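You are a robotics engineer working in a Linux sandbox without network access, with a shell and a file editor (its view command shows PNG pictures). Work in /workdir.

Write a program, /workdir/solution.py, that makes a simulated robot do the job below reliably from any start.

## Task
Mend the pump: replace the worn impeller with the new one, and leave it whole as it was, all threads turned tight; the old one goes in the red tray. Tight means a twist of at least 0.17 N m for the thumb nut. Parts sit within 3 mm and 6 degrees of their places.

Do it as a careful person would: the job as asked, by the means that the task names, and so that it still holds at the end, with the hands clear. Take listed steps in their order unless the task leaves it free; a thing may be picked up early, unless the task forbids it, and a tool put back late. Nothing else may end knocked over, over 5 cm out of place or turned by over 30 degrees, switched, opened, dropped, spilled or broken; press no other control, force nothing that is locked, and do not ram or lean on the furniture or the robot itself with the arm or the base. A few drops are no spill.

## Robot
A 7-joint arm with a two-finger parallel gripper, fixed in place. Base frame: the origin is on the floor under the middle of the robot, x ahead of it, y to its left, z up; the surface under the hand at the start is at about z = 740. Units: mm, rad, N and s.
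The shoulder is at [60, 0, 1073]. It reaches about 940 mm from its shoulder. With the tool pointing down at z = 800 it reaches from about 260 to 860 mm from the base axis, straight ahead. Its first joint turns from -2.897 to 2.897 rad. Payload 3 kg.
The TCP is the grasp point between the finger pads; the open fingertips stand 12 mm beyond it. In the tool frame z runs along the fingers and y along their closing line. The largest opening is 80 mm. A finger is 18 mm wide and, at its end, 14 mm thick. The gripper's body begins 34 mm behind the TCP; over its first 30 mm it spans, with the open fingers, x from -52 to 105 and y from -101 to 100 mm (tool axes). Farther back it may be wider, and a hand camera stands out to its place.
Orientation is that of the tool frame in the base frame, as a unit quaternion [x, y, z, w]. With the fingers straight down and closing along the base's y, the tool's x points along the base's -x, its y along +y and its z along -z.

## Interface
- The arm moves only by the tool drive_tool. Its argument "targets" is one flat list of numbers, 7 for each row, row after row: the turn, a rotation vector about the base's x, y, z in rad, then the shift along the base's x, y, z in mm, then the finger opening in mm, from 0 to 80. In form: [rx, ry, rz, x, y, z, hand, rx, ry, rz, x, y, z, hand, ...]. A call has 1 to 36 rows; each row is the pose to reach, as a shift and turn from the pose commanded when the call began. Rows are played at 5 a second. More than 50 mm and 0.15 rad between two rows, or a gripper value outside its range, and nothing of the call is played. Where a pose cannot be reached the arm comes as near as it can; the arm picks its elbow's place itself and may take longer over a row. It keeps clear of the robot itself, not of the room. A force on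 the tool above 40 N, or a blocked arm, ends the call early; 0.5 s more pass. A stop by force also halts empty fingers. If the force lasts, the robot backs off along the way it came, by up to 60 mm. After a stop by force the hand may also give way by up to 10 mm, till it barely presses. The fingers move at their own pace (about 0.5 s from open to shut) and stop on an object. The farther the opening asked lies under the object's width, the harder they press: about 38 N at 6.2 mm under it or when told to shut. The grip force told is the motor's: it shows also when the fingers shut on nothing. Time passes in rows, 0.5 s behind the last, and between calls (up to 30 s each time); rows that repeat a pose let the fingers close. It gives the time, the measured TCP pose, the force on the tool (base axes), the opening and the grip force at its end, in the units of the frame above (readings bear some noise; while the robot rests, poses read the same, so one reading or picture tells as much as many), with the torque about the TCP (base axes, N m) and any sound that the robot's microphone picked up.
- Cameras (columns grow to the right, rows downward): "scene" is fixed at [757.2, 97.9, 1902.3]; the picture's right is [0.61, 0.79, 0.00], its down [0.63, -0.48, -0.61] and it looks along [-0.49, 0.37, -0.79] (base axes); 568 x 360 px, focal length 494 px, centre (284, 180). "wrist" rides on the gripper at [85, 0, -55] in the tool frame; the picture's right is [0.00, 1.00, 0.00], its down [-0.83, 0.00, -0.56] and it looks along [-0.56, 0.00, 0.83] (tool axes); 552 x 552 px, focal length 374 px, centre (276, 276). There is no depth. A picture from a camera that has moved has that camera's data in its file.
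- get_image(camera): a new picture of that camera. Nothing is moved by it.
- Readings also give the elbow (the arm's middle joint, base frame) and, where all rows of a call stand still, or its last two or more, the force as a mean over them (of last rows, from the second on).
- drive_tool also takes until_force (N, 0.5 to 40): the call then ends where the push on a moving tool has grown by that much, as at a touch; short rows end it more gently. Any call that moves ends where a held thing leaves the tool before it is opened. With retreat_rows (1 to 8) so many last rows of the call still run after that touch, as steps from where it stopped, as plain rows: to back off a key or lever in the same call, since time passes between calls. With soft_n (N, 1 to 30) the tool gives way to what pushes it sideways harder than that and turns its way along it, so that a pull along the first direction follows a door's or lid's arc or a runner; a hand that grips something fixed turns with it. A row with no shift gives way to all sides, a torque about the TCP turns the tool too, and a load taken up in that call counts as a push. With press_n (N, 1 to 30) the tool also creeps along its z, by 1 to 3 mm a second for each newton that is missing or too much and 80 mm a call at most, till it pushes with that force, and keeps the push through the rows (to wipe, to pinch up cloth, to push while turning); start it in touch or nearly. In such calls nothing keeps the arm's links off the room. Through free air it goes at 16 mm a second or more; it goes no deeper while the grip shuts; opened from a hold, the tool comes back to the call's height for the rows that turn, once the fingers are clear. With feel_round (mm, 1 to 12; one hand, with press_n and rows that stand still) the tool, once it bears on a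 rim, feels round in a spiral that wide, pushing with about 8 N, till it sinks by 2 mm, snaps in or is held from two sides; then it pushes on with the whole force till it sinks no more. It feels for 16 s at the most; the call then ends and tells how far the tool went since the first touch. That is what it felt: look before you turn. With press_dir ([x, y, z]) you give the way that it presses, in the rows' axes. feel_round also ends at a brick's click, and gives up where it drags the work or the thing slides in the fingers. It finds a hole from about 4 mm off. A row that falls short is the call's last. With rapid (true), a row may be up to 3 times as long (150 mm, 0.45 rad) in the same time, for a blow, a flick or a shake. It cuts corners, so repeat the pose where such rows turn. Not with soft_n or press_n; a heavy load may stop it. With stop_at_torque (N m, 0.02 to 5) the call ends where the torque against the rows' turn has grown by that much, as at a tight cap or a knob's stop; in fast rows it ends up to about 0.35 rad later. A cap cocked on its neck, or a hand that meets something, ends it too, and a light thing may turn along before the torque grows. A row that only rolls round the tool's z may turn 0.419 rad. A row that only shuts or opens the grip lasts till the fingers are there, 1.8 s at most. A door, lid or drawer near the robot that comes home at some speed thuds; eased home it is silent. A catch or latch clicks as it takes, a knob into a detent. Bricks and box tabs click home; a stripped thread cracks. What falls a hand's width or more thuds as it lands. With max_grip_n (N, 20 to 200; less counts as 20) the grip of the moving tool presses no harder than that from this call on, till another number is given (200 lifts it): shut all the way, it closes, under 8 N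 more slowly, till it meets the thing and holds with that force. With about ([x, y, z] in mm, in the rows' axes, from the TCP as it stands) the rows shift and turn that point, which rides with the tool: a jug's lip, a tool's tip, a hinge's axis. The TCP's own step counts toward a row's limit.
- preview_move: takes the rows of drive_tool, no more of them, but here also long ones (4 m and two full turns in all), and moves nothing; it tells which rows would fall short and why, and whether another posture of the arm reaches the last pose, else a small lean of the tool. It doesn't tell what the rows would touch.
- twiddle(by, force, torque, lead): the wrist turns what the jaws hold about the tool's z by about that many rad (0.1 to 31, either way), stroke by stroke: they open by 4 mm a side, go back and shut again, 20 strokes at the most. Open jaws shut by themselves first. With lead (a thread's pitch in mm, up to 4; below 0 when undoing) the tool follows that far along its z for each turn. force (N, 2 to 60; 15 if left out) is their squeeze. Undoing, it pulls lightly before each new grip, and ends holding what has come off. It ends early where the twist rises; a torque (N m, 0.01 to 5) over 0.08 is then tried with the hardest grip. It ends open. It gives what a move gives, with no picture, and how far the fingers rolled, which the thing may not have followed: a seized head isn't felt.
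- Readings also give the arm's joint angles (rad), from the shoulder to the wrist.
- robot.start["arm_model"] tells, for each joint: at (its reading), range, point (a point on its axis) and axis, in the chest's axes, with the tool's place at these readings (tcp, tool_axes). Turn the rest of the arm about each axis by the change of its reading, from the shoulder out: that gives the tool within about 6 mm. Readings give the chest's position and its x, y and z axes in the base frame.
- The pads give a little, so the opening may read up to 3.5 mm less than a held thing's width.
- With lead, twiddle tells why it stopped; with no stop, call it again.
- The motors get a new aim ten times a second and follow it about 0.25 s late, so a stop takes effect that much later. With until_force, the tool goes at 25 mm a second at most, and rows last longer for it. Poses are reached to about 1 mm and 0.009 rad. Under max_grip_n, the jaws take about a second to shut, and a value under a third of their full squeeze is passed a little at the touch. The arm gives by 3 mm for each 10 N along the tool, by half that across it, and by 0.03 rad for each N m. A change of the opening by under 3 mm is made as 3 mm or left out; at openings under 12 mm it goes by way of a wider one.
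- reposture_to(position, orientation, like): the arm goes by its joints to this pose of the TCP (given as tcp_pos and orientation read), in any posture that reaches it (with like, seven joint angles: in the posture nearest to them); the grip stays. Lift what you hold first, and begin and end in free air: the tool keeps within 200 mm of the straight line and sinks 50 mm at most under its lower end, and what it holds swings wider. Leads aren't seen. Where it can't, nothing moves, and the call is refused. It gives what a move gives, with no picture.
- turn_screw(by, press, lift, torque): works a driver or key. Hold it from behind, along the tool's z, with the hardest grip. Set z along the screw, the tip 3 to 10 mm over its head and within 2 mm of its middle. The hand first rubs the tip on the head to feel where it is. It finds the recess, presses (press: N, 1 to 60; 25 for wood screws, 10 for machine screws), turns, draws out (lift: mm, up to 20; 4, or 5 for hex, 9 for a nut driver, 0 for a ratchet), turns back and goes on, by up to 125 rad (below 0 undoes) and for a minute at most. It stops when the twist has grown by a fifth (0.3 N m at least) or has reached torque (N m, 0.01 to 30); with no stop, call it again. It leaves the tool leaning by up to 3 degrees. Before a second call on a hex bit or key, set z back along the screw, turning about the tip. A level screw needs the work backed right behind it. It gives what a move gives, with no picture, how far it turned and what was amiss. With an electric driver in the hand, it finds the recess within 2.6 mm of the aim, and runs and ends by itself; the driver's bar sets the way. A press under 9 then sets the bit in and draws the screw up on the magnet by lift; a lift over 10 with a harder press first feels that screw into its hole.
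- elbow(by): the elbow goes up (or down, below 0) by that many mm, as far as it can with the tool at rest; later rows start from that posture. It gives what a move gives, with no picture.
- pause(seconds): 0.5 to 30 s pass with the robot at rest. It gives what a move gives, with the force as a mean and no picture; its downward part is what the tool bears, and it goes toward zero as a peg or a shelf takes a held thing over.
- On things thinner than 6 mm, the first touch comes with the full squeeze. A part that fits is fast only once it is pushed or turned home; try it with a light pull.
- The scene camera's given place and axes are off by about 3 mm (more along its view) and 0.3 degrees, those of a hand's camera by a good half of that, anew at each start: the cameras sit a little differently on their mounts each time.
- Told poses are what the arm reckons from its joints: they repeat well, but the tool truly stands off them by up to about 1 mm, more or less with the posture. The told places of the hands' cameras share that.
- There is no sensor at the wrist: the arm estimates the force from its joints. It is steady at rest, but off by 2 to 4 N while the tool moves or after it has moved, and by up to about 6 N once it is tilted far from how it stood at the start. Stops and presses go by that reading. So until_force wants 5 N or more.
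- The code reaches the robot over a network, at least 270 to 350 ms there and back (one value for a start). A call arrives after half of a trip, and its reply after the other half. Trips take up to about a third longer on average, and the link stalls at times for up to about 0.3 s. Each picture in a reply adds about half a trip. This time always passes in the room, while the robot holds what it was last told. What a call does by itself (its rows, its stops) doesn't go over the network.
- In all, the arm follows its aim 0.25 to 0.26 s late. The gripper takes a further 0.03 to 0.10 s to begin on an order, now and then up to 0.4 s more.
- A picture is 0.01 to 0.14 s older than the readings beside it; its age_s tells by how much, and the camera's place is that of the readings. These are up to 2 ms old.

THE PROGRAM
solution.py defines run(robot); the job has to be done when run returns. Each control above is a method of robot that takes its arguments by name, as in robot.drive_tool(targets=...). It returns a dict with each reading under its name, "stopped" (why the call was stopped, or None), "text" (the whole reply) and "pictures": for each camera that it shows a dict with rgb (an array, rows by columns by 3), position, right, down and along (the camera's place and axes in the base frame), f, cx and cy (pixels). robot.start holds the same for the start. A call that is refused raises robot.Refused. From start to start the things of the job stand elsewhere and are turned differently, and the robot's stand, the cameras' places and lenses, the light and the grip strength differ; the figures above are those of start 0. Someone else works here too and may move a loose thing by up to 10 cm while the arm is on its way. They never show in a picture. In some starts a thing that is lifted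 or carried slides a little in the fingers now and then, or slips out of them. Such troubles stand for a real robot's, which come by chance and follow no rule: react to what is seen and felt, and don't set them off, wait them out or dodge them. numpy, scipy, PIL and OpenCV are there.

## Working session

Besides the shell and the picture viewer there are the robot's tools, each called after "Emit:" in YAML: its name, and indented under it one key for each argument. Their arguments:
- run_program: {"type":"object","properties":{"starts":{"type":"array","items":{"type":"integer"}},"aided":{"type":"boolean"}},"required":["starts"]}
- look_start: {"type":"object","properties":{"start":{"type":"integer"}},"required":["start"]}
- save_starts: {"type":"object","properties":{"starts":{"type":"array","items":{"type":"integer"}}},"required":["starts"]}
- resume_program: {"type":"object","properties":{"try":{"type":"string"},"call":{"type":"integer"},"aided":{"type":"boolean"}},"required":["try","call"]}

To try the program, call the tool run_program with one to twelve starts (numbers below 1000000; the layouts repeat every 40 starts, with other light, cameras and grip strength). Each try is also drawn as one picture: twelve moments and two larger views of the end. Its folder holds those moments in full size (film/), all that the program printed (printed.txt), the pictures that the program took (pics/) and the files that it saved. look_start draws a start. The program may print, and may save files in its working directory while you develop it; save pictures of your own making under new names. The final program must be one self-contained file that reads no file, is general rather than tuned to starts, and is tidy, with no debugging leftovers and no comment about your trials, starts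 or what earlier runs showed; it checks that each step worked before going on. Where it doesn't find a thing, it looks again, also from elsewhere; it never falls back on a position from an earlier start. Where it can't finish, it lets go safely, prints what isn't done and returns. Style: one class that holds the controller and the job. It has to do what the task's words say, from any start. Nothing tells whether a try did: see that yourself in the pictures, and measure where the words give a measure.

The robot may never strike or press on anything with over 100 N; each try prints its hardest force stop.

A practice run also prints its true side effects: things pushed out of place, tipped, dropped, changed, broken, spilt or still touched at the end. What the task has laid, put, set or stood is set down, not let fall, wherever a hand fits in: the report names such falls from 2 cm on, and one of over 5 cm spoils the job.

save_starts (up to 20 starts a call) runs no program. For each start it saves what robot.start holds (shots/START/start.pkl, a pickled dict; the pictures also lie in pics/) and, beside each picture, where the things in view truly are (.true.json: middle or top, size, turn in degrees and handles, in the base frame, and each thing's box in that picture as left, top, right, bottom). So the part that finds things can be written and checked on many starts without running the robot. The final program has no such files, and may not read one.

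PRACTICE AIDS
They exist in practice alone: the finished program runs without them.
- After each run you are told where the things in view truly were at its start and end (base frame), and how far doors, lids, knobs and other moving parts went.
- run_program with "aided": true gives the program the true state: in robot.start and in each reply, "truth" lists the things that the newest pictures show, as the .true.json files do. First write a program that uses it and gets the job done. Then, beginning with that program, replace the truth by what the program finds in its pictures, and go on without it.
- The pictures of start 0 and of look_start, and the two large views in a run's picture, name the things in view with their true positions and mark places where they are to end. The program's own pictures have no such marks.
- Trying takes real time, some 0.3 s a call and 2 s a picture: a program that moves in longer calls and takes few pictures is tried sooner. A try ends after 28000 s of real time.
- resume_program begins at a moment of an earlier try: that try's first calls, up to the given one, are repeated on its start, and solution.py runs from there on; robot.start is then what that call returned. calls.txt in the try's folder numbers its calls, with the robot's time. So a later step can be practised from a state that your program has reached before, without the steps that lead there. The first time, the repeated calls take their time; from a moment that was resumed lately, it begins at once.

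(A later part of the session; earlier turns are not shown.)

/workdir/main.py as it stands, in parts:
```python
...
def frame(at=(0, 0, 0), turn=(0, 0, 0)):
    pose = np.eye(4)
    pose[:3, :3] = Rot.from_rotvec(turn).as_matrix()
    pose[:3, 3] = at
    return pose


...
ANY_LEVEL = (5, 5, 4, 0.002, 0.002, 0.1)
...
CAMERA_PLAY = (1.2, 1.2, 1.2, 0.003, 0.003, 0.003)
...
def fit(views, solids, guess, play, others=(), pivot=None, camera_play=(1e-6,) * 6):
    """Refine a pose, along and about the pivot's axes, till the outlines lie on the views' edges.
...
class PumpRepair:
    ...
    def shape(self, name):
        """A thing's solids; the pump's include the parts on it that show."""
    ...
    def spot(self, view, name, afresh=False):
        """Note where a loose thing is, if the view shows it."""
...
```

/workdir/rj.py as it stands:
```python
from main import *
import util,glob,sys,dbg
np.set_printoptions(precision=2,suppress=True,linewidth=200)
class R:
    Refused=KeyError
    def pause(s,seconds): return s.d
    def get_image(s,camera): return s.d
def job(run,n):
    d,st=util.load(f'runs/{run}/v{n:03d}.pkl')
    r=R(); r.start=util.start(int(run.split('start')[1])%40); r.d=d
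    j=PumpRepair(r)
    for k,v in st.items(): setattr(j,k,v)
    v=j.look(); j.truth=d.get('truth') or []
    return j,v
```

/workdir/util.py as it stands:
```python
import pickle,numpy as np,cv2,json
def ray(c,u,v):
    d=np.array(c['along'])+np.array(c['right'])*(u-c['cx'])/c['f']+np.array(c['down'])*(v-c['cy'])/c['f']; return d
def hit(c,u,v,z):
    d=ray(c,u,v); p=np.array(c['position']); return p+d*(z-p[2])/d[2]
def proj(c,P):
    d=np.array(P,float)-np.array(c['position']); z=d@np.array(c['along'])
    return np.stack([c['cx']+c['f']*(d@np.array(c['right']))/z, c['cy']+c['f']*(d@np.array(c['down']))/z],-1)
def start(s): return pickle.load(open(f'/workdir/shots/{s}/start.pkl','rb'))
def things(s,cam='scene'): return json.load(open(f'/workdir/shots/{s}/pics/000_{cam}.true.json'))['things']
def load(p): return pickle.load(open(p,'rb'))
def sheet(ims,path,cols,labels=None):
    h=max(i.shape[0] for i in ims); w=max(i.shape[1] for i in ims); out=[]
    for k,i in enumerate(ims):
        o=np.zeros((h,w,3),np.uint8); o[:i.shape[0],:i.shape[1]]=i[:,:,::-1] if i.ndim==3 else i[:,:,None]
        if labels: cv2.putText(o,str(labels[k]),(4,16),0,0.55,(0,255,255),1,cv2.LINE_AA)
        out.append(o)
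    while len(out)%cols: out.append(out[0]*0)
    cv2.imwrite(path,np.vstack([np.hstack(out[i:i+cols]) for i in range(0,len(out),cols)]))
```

```bash
cd /workdir && grep -n "drive {" runs/038_start224/log.txt | sed -n '1,200p' | awk '{print}' | grep "38}" | cut -c1-200; python - <<'E'
import util
for n in range(45,60):
    d,st=util.load(f'runs/038_start224/v{n:03d}.pkl')
    print(n,d['time_s'],[(t['name'][:9],t.get('centre'),t['yaw']) for t in d.get('truth') or [] if t['name'] in('pump motor','thumb nut')])
E
```

```text
222: 672.9    drive {'max_grip_n': 38} [135.1, 625.7, 866.0] aim [135.03 625.2  866.62] F [-0.5, 0.6, -2.4] Tz -0.13 w 32.8 0.2 q7 -2.878  
227: 686.9    drive {'max_grip_n': 38} [49.2, 582.0, 866.9] aim [ 49.05 582.09 866.27] F [0.1, 0.4, -0.9] Tz -0.03 w 32.8 0.1 q7 -2.859  
232: 700.6    drive {'max_grip_n': 38} [134.2, 624.0, 866.3] aim [134.92 623.6  866.16] F [-0.3, 0.0, -2.0] Tz -0.05 w 33.0 0.1 q7 -2.88  
237: 714.7    drive {'max_grip_n': 38} [49.2, 581.2, 866.5] aim [ 48.67 581.4  866.2 ] F [-1.4, 0.8, -1.4] Tz -0.13 w 32.8 0.0 q7 -2.862  
242: 728.7    drive {'max_grip_n': 38} [133.4, 622.7, 865.7] aim [134.73 623.13 866.3 ] F [-2.5, -0.3, -0.8] Tz -0.04 w 33.7 1.1 q7 -2.878  
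250: 746.7    drive {'max_grip_n': 38} [34.2, 605.8, 865.8] aim [ 33.49 605.77 865.43] F [0.0, 0.5, -1.4] Tz -0.04 w 32.6 0.2 q7 -2.845  
45 450.2 [('pump moto', [92.0, 606.0, 806.0], 28.0), ('thumb nut', [236.0, 699.0, 756.0], 53.0), ('thumb nut', [-44.0, 708.0, 756.0], -74.0)]
46 457.4 [('pump moto', [92.0, 606.0, 806.0], 28.0), ('thumb nut', [236.0, 699.0, 756.0], 53.0), ('thumb nut', [-44.0, 708.0, 756.0], -74.0)]
47 467.8 [('pump moto', [92.0, 606.0, 806.0], 28.0), ('thumb nut', [236.0, 699.0, 756.0], 53.0), ('thumb nut', [-44.0, 708.0, 756.0], -74.0)]
48 473.5 [('pump moto', [92.0, 606.0, 806.0], 28.0), ('thumb nut', [236.0, 699.0, 756.0], 53.0), ('thumb nut', [-44.0, 708.0, 756.0], -74.0)]
49 476.6 [('pump moto', [92.0, 606.0, 806.0], 28.0), ('thumb nut', [236.0, 699.0, 756.0], 53.0), ('thumb nut', [-44.0, 708.0, 756.0], -74.0)]
50 484.4 [('pump moto', [92.0, 606.0, 806.0], 28.0), ('thumb nut', [236.0, 699.0, 771.0], 53.0), ('thumb nut', [-44.0, 708.0, 756.0], -74.0)]
51 491.6 [('pump moto', [92.0, 606.0, 806.0], 28.0), ('thumb nut', [50.0, 584.0, 877.0], 72.0), ('thumb nut', [-44.0, 708.0, 756.0], -74.0)]
52 499.5 [('pump moto', [92.0, 606.0, 806.0], 28.0), ('thumb nut', [49.0, 583.0, 862.0], 72.0), ('thumb nut', [-44.0, 708.0, 756.0], -74.0)]
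53 504.5 [('pump moto', [92.0, 606.0, 806.0], 28.0), ('thumb nut', [49.0, 583.0, 862.0], 72.0), ('thumb nut', [-44.0, 708.0, 756.0], -74.0)]
54 559.2 [('pump moto', [91.0, 605.0, 806.0], 28.0), ('thumb nut', [49.0, 583.0, 857.0], -109.0), ('thumb nut', [-44.0, 708.0, 756.0], -74.0)]
55 564.9 [('pump moto', [91.0, 605.0, 806.0], 28.0), ('thumb nut', [49.0, 583.0, 857.0], -109.0), ('thumb nut', [-44.0, 708.0, 756.0], -74.0)]
56 568.0 [('pump moto', [91.0, 605.0, 806.0], 28.0), ('thumb nut', [49.0, 583.0, 857.0], -109.0), ('thumb nut', [-44.0, 708.0, 756.0], -74.0)]
57 575.8 [('pump moto', [91.0, 605.0, 806.0], 28.0), ('thumb nut', [49.0, 583.0, 857.0], -109.0), ('thumb nut', [-44.0, 707.0, 771.0], -74.0)]
58 588.5 [('pump moto', [91.0, 605.0, 806.0], 28.0), ('thumb nut', [49.0, 583.0, 857.0], -109.0), ('thumb nut', [133.0, 628.0, 877.0], 71.0)]
59 596.2 [('pump moto', [92.0, 605.0, 806.0], 27.0), ('thumb nut', [49.0, 583.0, 857.0], -109.0), ('thumb nut', [134.0, 627.0, 862.0], 71.0)]
```

```bash
cd /workdir && f=$(grep -l "creep" runs/*/log.txt runs/*/printed.txt 2>/dev/null); echo $f; for x in $f; do cut -c1-190 $x | head -70; done; python - <<'E'
import util
for n in range(60,80):
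    try: d,st=util.load(f'runs/038_start224/v{n:03d}.pkl')
    except: break
    print(n,d['time_s'],[(t['name'][:9],t.get('centre'),t['yaw']) for t in d.get('truth') or [] if t['name'] in('pump motor','thumb nut')])
E
```

```text
runs/021_start24/log.txt runs/021_start5/log.txt
creep -1.00 T=0.05 rate 0.03 moved -1.000 t 15.4 yaw 115.7 Tz 0.08 F [1.0, -0.8, 0.9] gf 0.0 nut 856.0 28.0 pump 28.0 h 839.0 0  []
creep -1.00 T=0.05 rate 0.10 moved -0.708 t 21.1 yaw 132.5 Tz 0.23 F [1.7, 1.6, 0.9] gf 0.2 nut 856.0 28.0 pump 28.0 h 839.0 0 stopped in row 9: the torque grew by the amount asked; the c []
creep -1.00 T=0.1 rate 0.03 moved -1.000 t 31.7 yaw 115.7 Tz 0.08 F [1.1, 1.5, -0.7] gf 0.0 nut 856.0 28.0 pump 28.0 h 839.0 0  []
creep -1.00 T=0.1 rate 0.10 moved -0.852 t 39.1 yaw 124.2 Tz 0.13 F [2.4, 1.1, 0.8] gf 0.2 nut 856.0 28.0 pump 28.0 h 839.0 0 stopped in row 9: the torque grew by the amount asked; the c []
creep -1.00 T=0.15 rate 0.03 moved -1.000 t 49.7 yaw 115.7 Tz 0.04 F [1.8, -0.2, 0.2] gf 0.2 nut 856.0 28.0 pump 28.0 h 839.0 0  []
creep -1.00 T=0.15 rate 0.10 moved -0.338 t 55.0 yaw 153.7 Tz 0.2 F [1.9, 1.4, -0.3] gf 0.1 nut 856.0 28.0 pump 28.0 h 839.0 0 stopped in row 5: the torque grew by the amount asked; the c []
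creep -1.00 T=0.2 rate 0.03 moved -1.000 t 67.1 yaw 115.7 Tz -0.03 F [1.6, -0.2, 0.4] gf 0.1 nut 856.0 28.0 pump 28.0 h 839.0 0  []
creep -1.00 T=0.2 rate 0.10 moved -1.000 t 73.6 yaw 115.7 Tz 0.06 F [1.3, 0.5, -0.7] gf 0.0 nut 856.0 28.0 pump 28.0 h 839.0 0  []
grip t 79.6 yaw 173.0 Tz 0.2 F [0.9, 1.6, 1.8] gf 43.6 nut 856.0 28.0 pump 28.0 h 839.0 0  []
creep -0.60 T=0.1 rate 0.03 moved -0.010 t 81.3 yaw 172.4 Tz -0.02 F [1.6, 2.2, 2.7] gf 43.8 nut 856.0 29.0 pump 28.0 h 839.0 0 stopped in row 2: the torque grew by the amount asked; the c [
 open t 83.2 yaw 172.4 Tz 0.1 F [1.7, 2.0, 2.3] gf 0.0 nut 856.0 29.0 pump 28.0 h 839.0 0  []
 shut t 85.3 yaw 172.4 Tz 0.05 F [1.7, 3.1, 2.3] gf 44.1 nut 856.0 29.0 pump 28.0 h 839.0 0  []
creep -0.60 T=0.15 rate 0.03 moved -0.090 t 87.9 yaw 167.3 Tz 0.1 F [1.7, -0.1, 2.9] gf 43.9 nut 856.0 30.0 pump 28.0 h 839.0 0 stopped in row 4: the torque grew by the amount asked; the c [
 open t 89.7 yaw 167.3 Tz 0.21 F [1.6, 1.6, 1.2] gf 0.0 nut 856.0 30.0 pump 28.0 h 839.0 0  []
 shut t 91.7 yaw 167.3 Tz 0.15 F [1.6, 1.3, 2.1] gf 43.3 nut 856.0 30.0 pump 28.0 h 839.0 0  []
creep -0.60 T=0.2 rate 0.03 moved -0.139 t 95.3 yaw 159.3 Tz 0.04 F [1.1, 1.4, 0.4] gf 43.9 nut 856.0 24.0 pump 28.0 h 839.0 0 stopped in row 6: the torque grew by the amount asked; the c []
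 open t 97.2 yaw 159.3 Tz 0.2 F [1.4, 1.2, 0.5] gf 0.0 nut 856.0 24.0 pump 28.0 h 839.0 0  []
 shut t 99.2 yaw 159.3 Tz 0.23 F [1.3, -0.1, 2.1] gf 44.0 nut 856.0 24.0 pump 28.0 h 839.0 0  []
creep -0.60 T=0.25 rate 0.03 moved -0.185 t 102.9 yaw 148.7 Tz 0.22 F [0.6, -1.7, 1.5] gf 44.4 nut 856.0 15.0 pump 28.0 h 839.0 0 stopped in row 8: the torque grew by the amount asked; the c
 open t 104.7 yaw 148.7 Tz 0.17 F [0.9, -0.6, 0.3] gf 0.1 nut 856.0 15.0 pump 28.0 h 839.0 0  []
 shut t 106.8 yaw 148.7 Tz 0.09 F [1.1, 0.4, 0.5] gf 44.2 nut 856.0 15.0 pump 28.0 h 839.0 0  []
creep -0.60 T=0.3 rate 0.03 moved -0.010 t 108.6 yaw 148.1 Tz 0.05 F [0.4, 0.1, 0.1] gf 43.8 nut 856.0 14.0 pump 28.0 h 839.0 0 stopped in row 2: the torque grew by the amount asked; the c [
 open t 110.8 yaw 148.1 Tz 0.2 F [0.4, -0.4, 0.2] gf 0.0 nut 856.0 14.0 pump 28.0 h 839.0 0  []
 shut t 112.8 yaw 148.1 Tz 0.25 F [0.4, -0.4, 0.1] gf 43.6 nut 856.0 14.0 pump 28.0 h 839.0 0  []
stroke 126.2 [132.8, 629.7, 864.5] F [1.1, 1.4, 0.1] T [-0.34, 0.29, 0.04] w 33.6 0.0 q [ 1.8  0.6 -0.4  1.9  0.3  0.7  1.3] None
undone t 126.2 yaw 1.1 Tz 0.04 F [1.1, 1.4, 0.1] gf 0.0 nut 857.0 -93.0 pump 28.0 h 839.0 0  []
grip B t 132.6 yaw 1.1 Tz 0.06 F [1.4, 1.0, 0.7] gf 44.2 nut 856.0 28.0 pump 28.0 h 839.0 0  []
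creep 0.10 T=None rate 0.05 moved 0.100 t 134.4 yaw 6.9 Tz 0.18 F [1.4, 0.6, 0.4] gf 43.7 nut 856.0 34.0 pump 28.0 h 839.0 0  []
creep 0.10 T=None rate 0.05 moved 0.100 t 136.3 yaw 12.6 Tz 0.08 F [1.0, 1.2, 1.1] gf 44.1 nut 856.0 39.0 pump 28.0 h 839.0 0  []
creep 0.10 T=None rate 0.05 moved 0.100 t 138.1 yaw 18.3 Tz 0.15 F [1.2, 1.1, 0.7] gf 44.2 nut 856.0 45.0 pump 28.0 h 839.0 0  []
creep 0.10 T=None rate 0.05 moved 0.100 t 140.0 yaw 24.1 Tz 0.12 F [1.8, 1.6, 1.0] gf 44.5 nut 856.0 51.0 pump 28.0 h 839.0 0  []
creep 0.10 T=None rate 0.05 moved 0.100 t 141.9 yaw 29.8 Tz 0.09 F [1.7, 1.1, 1.0] gf 43.7 nut 856.0 56.0 pump 28.0 h 839.0 0  []
creep 0.10 T=None rate 0.05 moved 0.100 t 143.7 yaw 35.5 Tz 0.1 F [1.8, 1.8, 1.6] gf 44.4 nut 856.0 62.0 pump 28.0 h 839.0 0  []
creep 2.40 T=None rate 0.30 moved 2.400 t 146.7 yaw 173.0 Tz 0.05 F [6.2, -0.3, 2.9] gf 44.0 nut 856.0 -160.0 pump 28.0 h 839.0 0  []
B loose t 146.7 yaw 173.0 Tz 0.05 F [6.2, -0.3, 2.9] gf 44.0 nut 856.0 -160.0 pump 28.0 h 839.0 0  []
creep -0.30 T=None rate 0.10 moved -0.300 t 149.4 yaw 155.8 Tz 0.14 F [4.0, -1.8, 2.4] gf 43.7 nut 856.0 -177.0 pump 28.0 h 839.0 0  []
creep -0.30 T=None rate 0.10 moved -0.300 t 151.5 yaw 138.6 Tz 0.19 F [3.0, -2.3, 2.1] gf 43.5 nut 856.0 166.0 pump 28.0 h 839.0 0  []
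creep -0.30 T=None rate 0.10 moved -0.300 t 153.5 yaw 121.5 Tz 0.1 F [3.9, -1.0, 1.6] gf 44.3 nut 856.0 148.0 pump 28.0 h 839.0 0  []
creep -0.30 T=None rate 0.10 moved -0.300 t 155.6 yaw 104.3 Tz 0.06 F [4.3, -0.7, 1.1] gf 44.2 nut 856.0 131.0 pump 28.0 h 839.0 0  []
creep -0.30 T=None rate 0.10 moved -0.300 t 157.7 yaw 87.1 Tz 0.16 F [3.9, -0.6, 0.9] gf 43.1 nut 856.0 114.0 pump 28.0 h 839.0 0  []
creep -0.30 T=None rate 0.10 moved -0.300 t 159.8 yaw 69.9 Tz 0.0 F [2.1, -1.5, 0.4] gf 43.8 nut 856.0 97.0 pump 28.0 h 839.0 0  []
creep -0.30 T=None rate 0.10 moved -0.300 t 161.8 yaw 52.7 Tz 0.12 F [1.6, -3.8, -0.1] gf 44.0 nut 856.0 80.0 pump 28.0 h 839.0 0  []
creep -0.30 T=None rate 0.10 moved -0.300 t 163.9 yaw 35.5 Tz 0.12 F [1.6, 0.1, -1.5] gf 44.5 nut 856.0 62.0 pump 28.0 h 839.0 0  []
creep -0.30 T=None rate 0.10 moved -0.300 t 166.1 yaw 18.3 Tz 0.13 F [1.4, 0.5, 0.8] gf 44.2 nut 856.0 45.0 pump 28.0 h 839.0 0  []
creep -0.30 T=None rate 0.10 moved -0.300 t 168.1 yaw 1.1 Tz 0.01 F [0.6, 1.1, 0.5] gf 43.9 nut 856.0 27.0 pump 28.0 h 839.0 0  []
grip A t 182.9 yaw 253.2 Tz 0.2 F [3.3, 0.5, 0.9] gf 44.2 nut 857.0 -93.0 pump 28.0 h 839.0 0  []
creep -3.00 T=None rate 0.30 moved -3.000 t 186.4 yaw 81.4 Tz 0.14 F [1.9, 4.4, -0.6] gf 43.8 nut 856.0 95.0 pump 28.0 h 839.0 0  []
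creep -0.20 T=None rate 0.10 moved -0.200 t 188.2 yaw 69.9 Tz 0.12 F [1.5, 3.6, -0.3] gf 44.1 nut 856.0 84.0 pump 28.0 h 839.0 0  []
creep -0.20 T=None rate 0.10 moved -0.200 t 190.0 yaw 58.4 Tz 0.13 F [3.9, 2.9, 0.5] gf 44.0 nut 856.0 72.0 pump 28.0 h 839.0 0  []
creep -0.20 T=None rate 0.10 moved -0.200 t 191.8 yaw 47.0 Tz 0.17 F [4.5, 2.7, -0.3] gf 43.1 nut 856.0 61.0 pump 28.0 h 839.0 0  []
creep -0.20 T=None rate 0.10 moved -0.200 t 193.7 yaw 35.5 Tz 0.29 F [4.7, 4.0, 0.7] gf 44.0 nut 856.0 49.0 pump 28.0 h 839.0 0  []
creep -0.20 T=None rate 0.10 moved -0.200 t 195.6 yaw 24.1 Tz 0.24 F [3.1, 1.7, 0.0] gf 43.5 nut 856.0 38.0 pump 28.0 h 839.0 0  []
creep -0.20 T=None rate 0.10 moved -0.200 t 197.4 yaw 12.6 Tz 0.12 F [4.6, 0.3, -0.1] gf 44.0 nut 856.0 28.0 pump 28.0 h 839.0 0  []
creep -0.20 T=None rate 0.10 moved -0.200 t 199.3 yaw 1.1 Tz 0.53 F [4.3, -2.3, -0.6] gf 43.8 nut 856.0 19.0 pump 28.0 h 839.0 0  []
creep -0.20 T=None rate 0.10 moved -0.200 t 201.2 yaw -10.3 Tz 0.49 F [4.2, -4.1, 0.0] gf 43.8 nut 856.0 11.0 pump 28.0 h 839.0 0  []
creep -0.20 T=None rate 0.10 moved -0.200 t 214.7 yaw 190.2 Tz 0.5 F [1.8, 0.7, 0.7] gf 44.0 nut 856.0 8.0 pump 28.0 h 839.0 0  []
creep -0.20 T=None rate 0.10 moved -0.200 t 216.6 yaw 178.8 Tz 0.05 F [0.7, 3.1, 1.0] gf 44.7 nut 856.0 8.0 pump 28.0 h 839.0 0  []
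creep -0.20 T=None rate 0.10 moved -0.200 t 218.5 yaw 167.3 Tz 0.54 F [1.6, -0.4, 1.3] gf 44.1 nut 856.0 8.0 pump 28.0 h 839.0 0  []
creep -0.20 T=None rate 0.10 moved -0.200 t 220.4 yaw 155.8 Tz 0.18 F [1.3, 0.2, 2.0] gf 44.3 nut 856.0 7.0 pump 28.0 h 839.0 0  []
creep -0.20 T=None rate 0.10 moved -0.200 t 222.2 yaw 144.4 Tz 0.08 F [-0.9, 1.8, 0.7] gf 44.2 nut 856.0 7.0 pump 27.0 h 839.0 0  []
creep -0.20 T=None rate 0.10 moved -0.200 t 224.1 yaw 132.9 Tz 0.46 F [1.0, -0.4, 2.6] gf 44.2 nut 856.0 7.0 pump 27.0 h 839.0 0  []
creep -0.20 T=None rate 0.10 moved -0.200 t 225.9 yaw 121.5 Tz 0.26 F [1.1, 0.0, 1.5] gf 44.1 nut 856.0 7.0 pump 27.0 h 839.0 0  []
creep -0.20 T=None rate 0.10 moved -0.200 t 227.8 yaw 110.0 Tz 0.43 F [2.4, 3.5, -0.5] gf 44.1 nut 856.0 7.0 pump 27.0 h 839.0 0  []
creep -1.00 T=0.05 rate 0.03 moved -0.021 t 6.8 yaw 95.2 Tz -0.05 F [-1.9, 0.7, 0.9] gf 0.0 nut 856.0 -110.0 pump -110.0 h 839.0 0 stopped in row 2: the torque grew by the amount asked; the 
creep -1.00 T=0.05 rate 0.10 moved -0.493 t 10.5 yaw 68.1 Tz 0.03 F [0.6, 1.2, 2.2] gf 0.1 nut 856.0 -110.0 pump -110.0 h 839.0 0 stopped in row 7: the torque grew by the amount asked; the c
creep -1.00 T=0.1 rate 0.03 moved -1.000 t 21.7 yaw 39.1 Tz -0.13 F [0.2, 2.3, 1.6] gf 0.0 nut 856.0 -110.0 pump -110.0 h 839.0 0  []
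creep -1.00 T=0.1 rate 0.10 moved -1.000 t 27.6 yaw 39.1 Tz -0.02 F [-0.7, 0.5, -0.1] gf 0.2 nut 856.0 -110.0 pump -110.0 h 839.0 0  []
creep -1.00 T=0.15 rate 0.03 moved -0.106 t 32.5 yaw 90.3 Tz -0.06 F [-1.1, 0.8, -0.3] gf 0.0 nut 856.0 -110.0 pump -110.0 h 839.0 0 stopped in row 5: the torque grew by the amount asked; th
creep -1.00 T=0.15 rate 0.10 moved -0.129 t 35.5 yaw 89.0 Tz -0.05 F [-0.8, 0.0, 1.6] gf 0.1 nut 856.0 -110.0 pump -110.0 h 839.0 0 stopped in row 3: the torque grew by the amount asked; the
creep -1.00 T=0.2 rate 0.03 moved -0.262 t 40.4 yaw 81.4 Tz 0.04 F [-0.8, 0.1, 2.7] gf 0.0 nut 856.0 -110.0 pump -110.0 h 839.0 0 stopped in row 10: the torque grew by the amount asked; the 
creep -1.00 T=0.2 rate 0.10 moved -1.000 t 45.8 yaw 39.1 Tz -0.24 F [-1.6, 0.8, 1.7] gf 0.0 nut 856.0 -110.0 pump -110.0 h 839.0 0  []
grip t 51.8 yaw 96.4 Tz -0.11 F [-6.2, -0.4, 4.3] gf 32.7 nut 856.0 -110.0 pump -110.0 h 839.0 0  []
creep -0.60 T=0.1 rate 0.03 moved -0.007 t 53.5 yaw 96.0 Tz -0.23 F [-3.4, 0.5, 2.0] gf 33.0 nut 856.0 -110.0 pump -110.0 h 839.0 0 stopped in row 2: the torque grew by the amount asked; the
 open t 55.4 yaw 96.0 Tz -0.14 F [-1.2, 0.7, 1.8] gf 0.1 nut 856.0 -110.0 pump -110.0 h 839.0 0  []
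 shut t 57.4 yaw 96.0 Tz -0.16 F [0.9, 1.0, 1.8] gf 33.0 nut 856.0 -110.0 pump -110.0 h 839.0 0  []
creep -0.60 T=0.15 rate 0.03 moved -0.016 t 59.2 yaw 95.1 Tz -0.08 F [0.0, 1.0, 2.6] gf 33.1 nut 856.0 -109.0 pump -110.0 h 839.0 0 stopped in row 3: the torque grew by the amount asked; the
 open t 61.3 yaw 95.1 Tz -0.01 F [-0.4, 0.5, 2.6] gf 0.2 nut 856.0 -109.0 pump -110.0 h 839.0 0  []
 shut t 63.3 yaw 95.1 Tz -0.01 F [-2.5, 0.2, 4.7] gf 33.0 nut 856.0 -109.0 pump -110.0 h 839.0 0  []
creep -0.60 T=0.2 rate 0.03 moved -0.078 t 65.8 yaw 90.6 Tz 0.07 F [0.1, 0.6, 1.2] gf 32.5 nut 856.0 -109.0 pump -110.0 h 839.0 0 stopped in row 4: the torque grew by the amount asked; the c
 open t 67.9 yaw 90.6 Tz 0.13 F [-0.7, 0.3, 1.2] gf 0.0 nut 856.0 -109.0 pump -110.0 h 839.0 0  []
 shut t 69.9 yaw 90.6 Tz 0.02 F [-1.3, 0.2, 2.6] gf 33.0 nut 856.0 -109.0 pump -110.0 h 839.0 0  []
creep -0.60 T=0.25 rate 0.03 moved -0.100 t 72.3 yaw 84.9 Tz -0.04 F [-3.3, 0.3, 4.7] gf 33.1 nut 856.0 -111.0 pump -110.0 h 839.0 0 stopped in row 5: the torque grew by the amount asked; th
 open t 74.3 yaw 84.9 Tz 0.09 F [-1.2, 0.3, 2.3] gf 0.2 nut 856.0 -111.0 pump -110.0 h 839.0 0  []
 shut t 76.3 yaw 84.9 Tz 0.03 F [0.5, 0.5, 2.3] gf 32.3 nut 856.0 -111.0 pump -110.0 h 839.0 0  []
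creep -0.60 T=0.3 rate 0.03 moved -0.321 t 81.8 yaw 66.5 Tz 0.0 F [-0.5, 1.4, 2.7] gf 33.6 nut 856.0 -127.0 pump -110.0 h 839.0 0 stopped in row 13: the torque grew by the amount asked; the 
 open t 83.7 yaw 66.5 Tz -0.03 F [0.6, 1.0, 2.0] gf 0.0 nut 856.0 -127.0 pump -110.0 h 839.0 0  []
 shut t 85.7 yaw 66.5 Tz -0.09 F [1.9, 1.0, 2.0] gf 32.7 nut 856.0 -127.0 pump -110.0 h 839.0 0  []
stroke 99.0 [596.9, 56.4, 865.3] F [0.3, 1.2, 0.0] T [-0.05, 0.19, -0.11] w 32.8 0.0 q [ 0.5  0.3 -0.4  2.3  0.2  0.6  1.3] None
undone t 99.0 yaw -75.5 Tz -0.11 F [0.3, 1.2, 0.0] gf 0.0 nut 857.0 126.0 pump -110.0 h 839.0 0  []
grip B t 105.1 yaw -75.5 Tz -0.06 F [-2.9, 2.0, 2.4] gf 33.5 nut 856.0 -111.0 pump -110.0 h 839.0 0  []
creep 0.10 T=None rate 0.05 moved 0.100 t 106.9 yaw -69.8 Tz -0.1 F [-4.2, 1.1, 2.3] gf 32.8 nut 856.0 -105.0 pump -110.0 h 839.0 0  []
creep 0.10 T=None rate 0.05 moved 0.100 t 108.7 yaw -64.0 Tz -0.04 F [-3.4, 2.1, 0.8] gf 32.9 nut 856.0 -99.0 pump -110.0 h 839.0 0  []
creep 0.10 T=None rate 0.05 moved 0.100 t 110.6 yaw -58.3 Tz -0.17 F [-3.3, -0.3, 1.6] gf 32.9 nut 856.0 -93.0 pump -110.0 h 839.0 0  []
creep 0.10 T=None rate 0.05 moved 0.100 t 112.4 yaw -52.6 Tz 0.05 F [-3.4, 0.8, 1.4] gf 33.5 nut 856.0 -88.0 pump -110.0 h 839.0 0  []
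creep 0.10 T=None rate 0.05 moved 0.100 t 114.2 yaw -46.8 Tz -0.11 F [-3.0, 0.0, 0.8] gf 33.1 nut 856.0 -82.0 pump -110.0 h 839.0 0  []
creep 0.10 T=None rate 0.05 moved 0.100 t 116.0 yaw -41.1 Tz 0.06 F [-3.1, -0.4, -0.6] gf 32.6 nut 856.0 -76.0 pump -110.0 h 839.0 0  []
creep 2.40 T=None rate 0.30 moved 2.400 t 119.1 yaw 96.4 Tz -0.08 F [-1.6, -2.3, 1.8] gf 33.1 nut 856.0 61.0 pump -110.0 h 839.0 0  []
B loose t 119.1 yaw 96.4 Tz -0.08 F [-1.6, -2.3, 1.8] gf 33.1 nut 856.0 61.0 pump -110.0 h 839.0 0  []
creep -0.30 T=None rate 0.10 moved -0.300 t 121.7 yaw 79.2 Tz 0.11 F [-1.7, -1.2, 0.6] gf 32.9 nut 856.0 44.0 pump -110.0 h 839.0 0  []
creep -0.30 T=None rate 0.10 moved -0.300 t 123.7 yaw 62.0 Tz 0.18 F [-1.1, -3.5, 1.9] gf 33.0 nut 856.0 26.0 pump -110.0 h 839.0 0  []
creep -0.30 T=None rate 0.10 moved -0.300 t 125.9 yaw 44.8 Tz -0.07 F [-2.5, -1.0, 1.0] gf 32.6 nut 856.0 10.0 pump -110.0 h 839.0 0  []
creep -0.30 T=None rate 0.10 moved -0.300 t 127.9 yaw 27.6 Tz -0.06 F [-2.6, -3.6, -0.4] gf 33.0 nut 856.0 -8.0 pump -110.0 h 839.0 0  []
creep -0.30 T=None rate 0.10 moved -0.300 t 129.9 yaw 10.5 Tz 0.03 F [-5.9, -2.5, -0.2] gf 32.5 nut 856.0 -25.0 pump -110.0 h 839.0 0  []
creep -0.30 T=None rate 0.10 moved -0.300 t 131.9 yaw -6.7 Tz -0.03 F [-4.4, -2.1, 0.8] gf 32.5 nut 856.0 -43.0 pump -110.0 h 839.0 0  []
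creep -0.30 T=None rate 0.10 moved -0.300 t 133.9 yaw -23.9 Tz -0.2 F [-3.0, 0.3, 1.7] gf 32.9 nut 856.0 -60.0 pump -110.0 h 839.0 0  []
creep -0.30 T=None rate 0.10 moved -0.300 t 136.0 yaw -41.1 Tz -0.1 F [-4.0, -0.9, 0.1] gf 32.5 nut 856.0 -77.0 pump -110.0 h 839.0 0  []
creep -0.30 T=None rate 0.10 moved -0.300 t 138.0 yaw -58.3 Tz -0.11 F [0.8, 1.3, 0.6] gf 32.8 nut 856.0 -95.0 pump -110.0 h 839.0 0  []
creep -0.30 T=None rate 0.10 moved -0.300 t 140.1 yaw -75.5 Tz 0.07 F [-1.0, 0.9, -0.5] gf 33.5 nut 856.0 -112.0 pump -110.0 h 839.0 0  []
grip A t 154.7 yaw 176.6 Tz -0.05 F [-2.5, -0.9, 1.4] gf 33.2 nut 857.0 126.0 pump -110.0 h 839.0 0  []
creep -3.00 T=None rate 0.30 moved -3.000 t 158.9 yaw 4.7 Tz -0.1 F [0.4, -0.5, 1.3] gf 33.1 nut 856.0 -46.0 pump -110.0 h 839.0 0  []
creep -0.20 T=None rate 0.10 moved -0.200 t 160.8 yaw -6.7 Tz 0.01 F [0.8, 0.8, -2.7] gf 32.8 nut 856.0 -57.0 pump -110.0 h 839.0 0  []
creep -0.20 T=None rate 0.10 moved -0.200 t 162.6 yaw -18.2 Tz -0.02 F [-0.4, 1.2, -3.0] gf 32.9 nut 856.0 -68.0 pump -110.0 h 839.0 0  []
creep -0.20 T=None rate 0.10 moved -0.200 t 164.4 yaw -29.7 Tz -0.05 F [-0.9, 1.2, -2.2] gf 33.0 nut 856.0 -80.0 pump -110.0 h 839.0 0  []
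creep -0.20 T=None rate 0.10 moved -0.200 t 166.3 yaw -41.1 Tz 0.01 F [-0.6, 1.1, -2.0] gf 33.2 nut 856.0 -89.0 pump -110.0 h 839.0 0  []
creep -0.20 T=None rate 0.10 moved -0.200 t 168.1 yaw -52.6 Tz 0.05 F [1.1, -0.3, -1.9] gf 33.0 nut 856.0 -99.0 pump -110.0 h 839.0 0  []
creep -0.20 T=None rate 0.10 moved -0.200 t 169.9 yaw -64.0 Tz 0.15 F [-2.1, 0.1, 0.2] gf 33.1 nut 856.0 -109.0 pump -110.0 h 839.0 0  []
creep -0.20 T=None rate 0.10 moved -0.200 t 171.7 yaw -75.5 Tz 0.29 F [-1.7, 0.3, -0.2] gf 33.1 nut 856.0 -118.0 pump -110.0 h 839.0 0  []
creep -0.20 T=None rate 0.10 moved -0.200 t 173.5 yaw -87.0 Tz 0.17 F [0.6, 0.6, -1.4] gf 32.9 nut 856.0 -124.0 pump -110.0 h 839.0 0  []
creep -0.20 T=None rate 0.10 moved -0.200 t 186.7 yaw 113.6 Tz 0.02 F [0.5, 1.0, 0.9] gf 32.4 nut 856.0 -124.0 pump -110.0 h 839.0 0  []
creep -0.20 T=None rate 0.10 moved -0.200 t 188.5 yaw 102.1 Tz 0.06 F [0.2, 0.9, 3.2] gf 33.2 nut 856.0 -124.0 pump -110.0 h 839.0 0  []
creep -0.20 T=None rate 0.10 moved -0.200 t 190.4 yaw 90.7 Tz 0.11 F [0.9, 2.3, 1.8] gf 33.0 nut 856.0 -125.0 pump -110.0 h 839.0 0  []
creep -0.20 T=None rate 0.10 moved -0.200 t 192.2 yaw 79.2 Tz 0.11 F [2.0, 1.0, 2.3] gf 32.4 nut 856.0 -125.0 pump -110.0 h 839.0 0  []
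creep -0.20 T=None rate 0.10 moved -0.200 t 194.1 yaw 67.7 Tz -0.02 F [-0.9, 0.5, 2.0] gf 32.7 nut 856.0 -125.0 pump -110.0 h 839.0 0  []
creep -0.20 T=None rate 0.10 moved -0.200 t 195.8 yaw 56.3 Tz 0.11 F [-0.8, 0.3, 0.7] gf 33.5 nut 856.0 -126.0 pump -110.0 h 839.0 0  []
creep -0.20 T=None rate 0.10 moved -0.200 t 197.7 yaw 44.8 Tz 0.05 F [-0.8, 0.8, 1.2] gf 33.6 nut 856.0 -126.0 pump -110.0 h 839.0 0  []
creep -0.20 T=None rate 0.10 moved -0.200 t 199.4 yaw 33.4 Tz 0.12 F [-0.8, 0.8, 1.1] gf 32.7 nut 856.0 -126.0 pump -110.0 h 839.0 0  []
60 601.1 [('pump moto', [92.0, 605.0, 806.0], 27.0), ('thumb nut', [49.0, 583.0, 857.0], -109.0), ('thumb nut', [134.0, 627.0, 862.0], 71.0)]
61 655.7 [('pump moto', [91.0, 604.0, 806.0], 27.0), ('thumb nut', [49.0, 583.0, 857.0], -109.0), ('thumb nut', [134.0, 626.0, 857.0], -116.0)]
62 662.8 [('pump moto', [91.0, 604.0, 806.0], 27.0), ('thumb nut', [49.0, 583.0, 857.0], -109.0), ('thumb nut', [134.0, 626.0, 857.0], -116.0)]
63 676.7 [('pump moto', [92.0, 604.0, 806.0], 27.0), ('thumb nut', [49.0, 583.0, 857.0], -109.0), ('thumb nut', [135.0, 626.0, 857.0], -30.0)]
64 690.7 [('pump moto', [91.0, 603.0, 806.0], 26.0), ('thumb nut', [48.0, 582.0, 857.0], -21.0), ('thumb nut', [134.0, 624.0, 857.0], -31.0)]
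65 704.5 [('pump moto', [91.0, 603.0, 806.0], 26.0), ('thumb nut', [48.0, 582.0, 857.0], -22.0), ('thumb nut', [134.0, 624.0, 856.0], 54.0)]
66 718.5 [('pump moto', [91.0, 603.0, 806.0], 26.0), ('thumb nut', [48.0, 582.0, 856.0], 72.0), ('thumb nut', [134.0, 624.0, 856.0], 54.0)]
67 732.7 [('pump moto', [80.0, 614.0, 806.0], 9.0), ('thumb nut', [33.0, 606.0, 856.0], 55.0), ('thumb nut', [128.0, 622.0, 856.0], 22.0)]
68 736.6 [('pump moto', [80.0, 614.0, 806.0], 9.0), ('thumb nut', [33.0, 606.0, 856.0], 55.0), ('thumb nut', [128.0, 622.0, 856.0], 22.0)]
69 755.5 [('pump moto', [80.0, 614.0, 806.0], 9.0), ('thumb nut', [33.0, 606.0, 856.0], 31.0), ('thumb nut', [128.0, 621.0, 856.0], 22.0)]
70 759.5 [('pump moto', [80.0, 614.0, 806.0], 9.0), ('thumb nut', [33.0, 606.0, 856.0], 31.0), ('thumb nut', [128.0, 621.0, 856.0], 22.0)]
71 778.9 [('pump moto', [80.0, 614.0, 806.0], 9.0), ('thumb nut', [33.0, 606.0, 856.0], 31.0), ('thumb nut', [128.0, 621.0, 856.0], 22.0)]
72 782.7 [('pump moto', [80.0, 614.0, 806.0], 9.0), ('thumb nut', [33.0, 606.0, 856.0], 31.0), ('thumb nut', [128.0, 621.0, 856.0], 22.0)]
```

```bash
cd /workdir && cat > ev11.py <<'E'
import glob,util,numpy as np
# jumps of things between consecutive sightings while not held
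for run in sorted(glob.glob('runs/02[45]_*')+glob.glob('runs/038_*')+glob.glob('runs/04*')):
    last={}; out=[]; held=set()
    for f in sorted(glob.glob(run+'/v*.pkl')):
        d,st=util.load(f); held.add(st['held'])
        for t in d.get('truth') or []:
            n=t['name']
            if n in('pump motor','red tray','new impeller') and not (n=='new impeller' and n in held):
                c=np.array(t.get('centre') or t.get('top'))
                if n in last and np.linalg.norm(c-last[n][0])>12: out.append((n,last[n][1],d['time_s'],(c-last[n][0]).round().tolist(),t['yaw']-last[n][2]))
                last[n]=(c,d['time_s'],t['yaw'])
    if out: print(run[5:],out)
E
python ev11.py; grep -c "search" runs/038_*/log.txt | tr '\n' ' '; grep -h "NOMATCH" runs/038_*/log.txt | cut -c1-150
```

```text
024_start3 [('pump motor', 57.5, 71.5, [1.0, -12.0, 0.0], 0.0)]
024_start8 [('pump motor', 622.9, 628.1, [11.0, 2.0, 9.0], -3.0)]
025_start13 [('pump motor', 44.8, 58.5, [-13.0, 2.0, 0.0], 0.0)]
025_start5 [('pump motor', 1209.1, 1228.5, [-20.0, -3.0, 0.0], 4.0)]
038_start218 [('pump motor', 57.9, 73.3, [-24.0, 1.0, 0.0], 0.0), ('pump motor', 924.9, 939.8, [20.0, -2.0, 0.0], -1.0)]
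038_start220 [('new impeller', 341.1, 344.3, [-12.0, 87.0, 1.0], 1.0)]
038_start224 [('pump motor', 718.5, 732.7, [-11.0, 11.0, 0.0], -17.0)]
runs/038_start216/log.txt:2 runs/038_start217/log.txt:4 runs/038_start218/log.txt:8 runs/038_start219/log.txt:2 runs/038_start220/log.txt:4 runs/038_start221/log.txt:2 runs/038_start222/log.txt:7 runs/038_start223/log.txt:2 runs/038_start224/log.txt:3 runs/038_start225/log.txt:2 runs/038_start226/log.txt:2 runs/038_start227/log.txt:5  520.4    NOMATCH right nut 0.0 COLOUR [459.64 399.26 748.87] err [-69.36 -51.74  -0.13] 130.9 0
 534.2    NOMATCH right nut 0.0  [529.36 450.4  748.83] err [ 0.36 -0.6  -0.17] 86.0 0
 344.3    NOMATCH new impeller 0.0 COLOUR [185.68 557.68 747.28] err [ 11.68 -86.32  -1.72] 179.0 0
 358.3    NOMATCH new impeller 0.0  [173.88 644.45 749.17] err [-0.12  0.45  0.17] -179.7 0
 361.9    NOMATCH worn impeller 0.14  [457.9  742.68 757.38] err [2.9  5.68 4.38] -0.3 0
 448.0    NOMATCH left nut 0.0 COLOUR [316.24 623.75 749.04] err [  1.24 -96.25   0.04] 156.8 0
 459.1    NOMATCH left nut -0.01  [315.43 720.02 748.41] err [ 0.43  0.02 -0.59] 85.0 0
 732.7    NOMATCH pump 0.03  [ 90.71 603.16 749.39] err [ 10.71 -10.84   0.39] 16.3 0
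 394.2    NOMATCH housing 0.01  [307.97 622.77 749.06] err [-69.33 -13.43   0.06] 2.6 0
 420.8    NOMATCH housing -0.03  [376.95 635.05 749.19] err [-0.35 -1.15  0.19] 0.1 0
```

```bash
cd /workdir && cat > ev12.py <<'E'
from rj import *
import main,sys
from multiprocessing import Pool
def one(a):
    run,k=a
    js=[job(run,k+i) for i in range(4)]; j=js[1][0]; views=[v for _,v in js]
    t=[t for t in js[2][0].truth if t['name']=='pump motor'][0]; c=np.array([*t['centre'][:2],749])
    out=[]; base=j.loose['pump']
    for off in ((0,0),(3,0),(-3,0),(0,3),(0,-3)):
        g=frame((*off,0))@base
        p,s,m=fit(views,j.shape('pump'),g,ANY_LEVEL,camera_play=CAMERA_PLAY)
        ps=[]
        for v in views[1:]:
            j.loose['pump']=g
            if j.spot(v,'pump'): ps.append(j.loose['pump'])
        g2=g.copy(); g2[:3,3]=np.mean([q[:3,3] for q in ps],0) if ps else g[:3,3]
        p2,s2,m2=fit(views,j.shape('pump'),g2,ANY_LEVEL,camera_play=CAMERA_PLAY)
        out.append(f'{s:.2f}/{s2:.2f}({len(ps)})')
    return run,k,(base[:3,3]-c).round(1),out
if __name__=='__main__':
    A=[(r[5:],2) for r in sorted(glob.glob('runs/038_*'))]+[('038_start224',6)]
    import os; print(os.cpu_count())
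    with Pool(4) as P:
        for r in P.map(one,A): print(*r)
E
time OMP_NUM_THREADS=1 python ev12.py
```

```text
2
038_start216 2 [-0.1  0.9 -3.3] ['0.75/0.75(3)', '0.75/0.75(3)', '0.75/0.75(3)', '0.75/0.75(3)', '0.75/0.75(3)']
038_start217 2 [ 2.  -3.5  2.5] ['0.71/0.71(3)', '0.71/0.71(3)', '0.71/0.71(3)', '0.71/0.71(3)', '0.71/0.71(3)']
038_start218 2 [ 2.5 -0.6  0.9] ['0.73/0.73(3)', '0.73/0.73(3)', '0.73/0.73(3)', '0.73/0.73(3)', '0.73/0.73(3)']
038_start219 2 [ 2.1  1.4 -0.8] ['0.74/0.74(3)', '0.74/0.74(3)', '0.74/0.74(3)', '0.74/0.74(3)', '0.74/0.74(3)']
038_start220 2 [ 1.2  1.9 -0.6] ['0.74/0.74(3)', '0.74/0.74(3)', '0.74/0.74(3)', '0.74/0.74(3)', '0.74/0.74(3)']
038_start221 2 [-1.8  0.5 -4.1] ['0.73/0.73(3)', '0.73/0.73(3)', '0.73/0.73(3)', '0.73/0.73(3)', '0.73/0.73(3)']
038_start222 2 [ 3.  -1.   2.5] ['0.72/0.72(3)', '0.72/0.72(3)', '0.72/0.72(3)', '0.72/0.72(3)', '0.72/0.72(3)']
038_start223 2 [-2.7 -0.5 -2.8] ['0.75/0.75(3)', '0.75/0.75(3)', '0.75/0.75(3)', '0.75/0.75(3)', '0.75/0.75(3)']
038_start224 2 [ 0.9  4.1 -1.5] ['0.32/0.70(3)', '0.25/0.70(3)', '0.70/0.70(3)', '0.17/0.70(3)', '0.70/0.70(3)']
038_start225 2 [-0.6  1.8 -1.5] ['0.74/0.74(3)', '0.74/0.74(3)', '0.74/0.74(3)', '0.74/0.74(3)', '0.74/0.74(3)']
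038_start226 2 [ 2.5  1.3 -1.6] ['0.74/0.74(3)', '0.30/0.74(3)', '0.74/0.74(3)', '0.74/0.74(3)', '0.74/0.74(3)']
038_start227 2 [ 1.  -1.  -1.3] ['0.72/0.72(3)', '0.72/0.72(3)', '0.72/0.72(3)', '0.72/0.72(3)', '0.72/0.72(3)']
038_start224 6 [ 1.   4.2 -1.6] ['0.33/0.71(3)', '0.29/0.71(3)', '0.71/0.71(3)', '0.17/0.71(3)', '0.71/0.71(3)']
real	0m32.008s
user	0m58.811s
sys	0m0.734s
```

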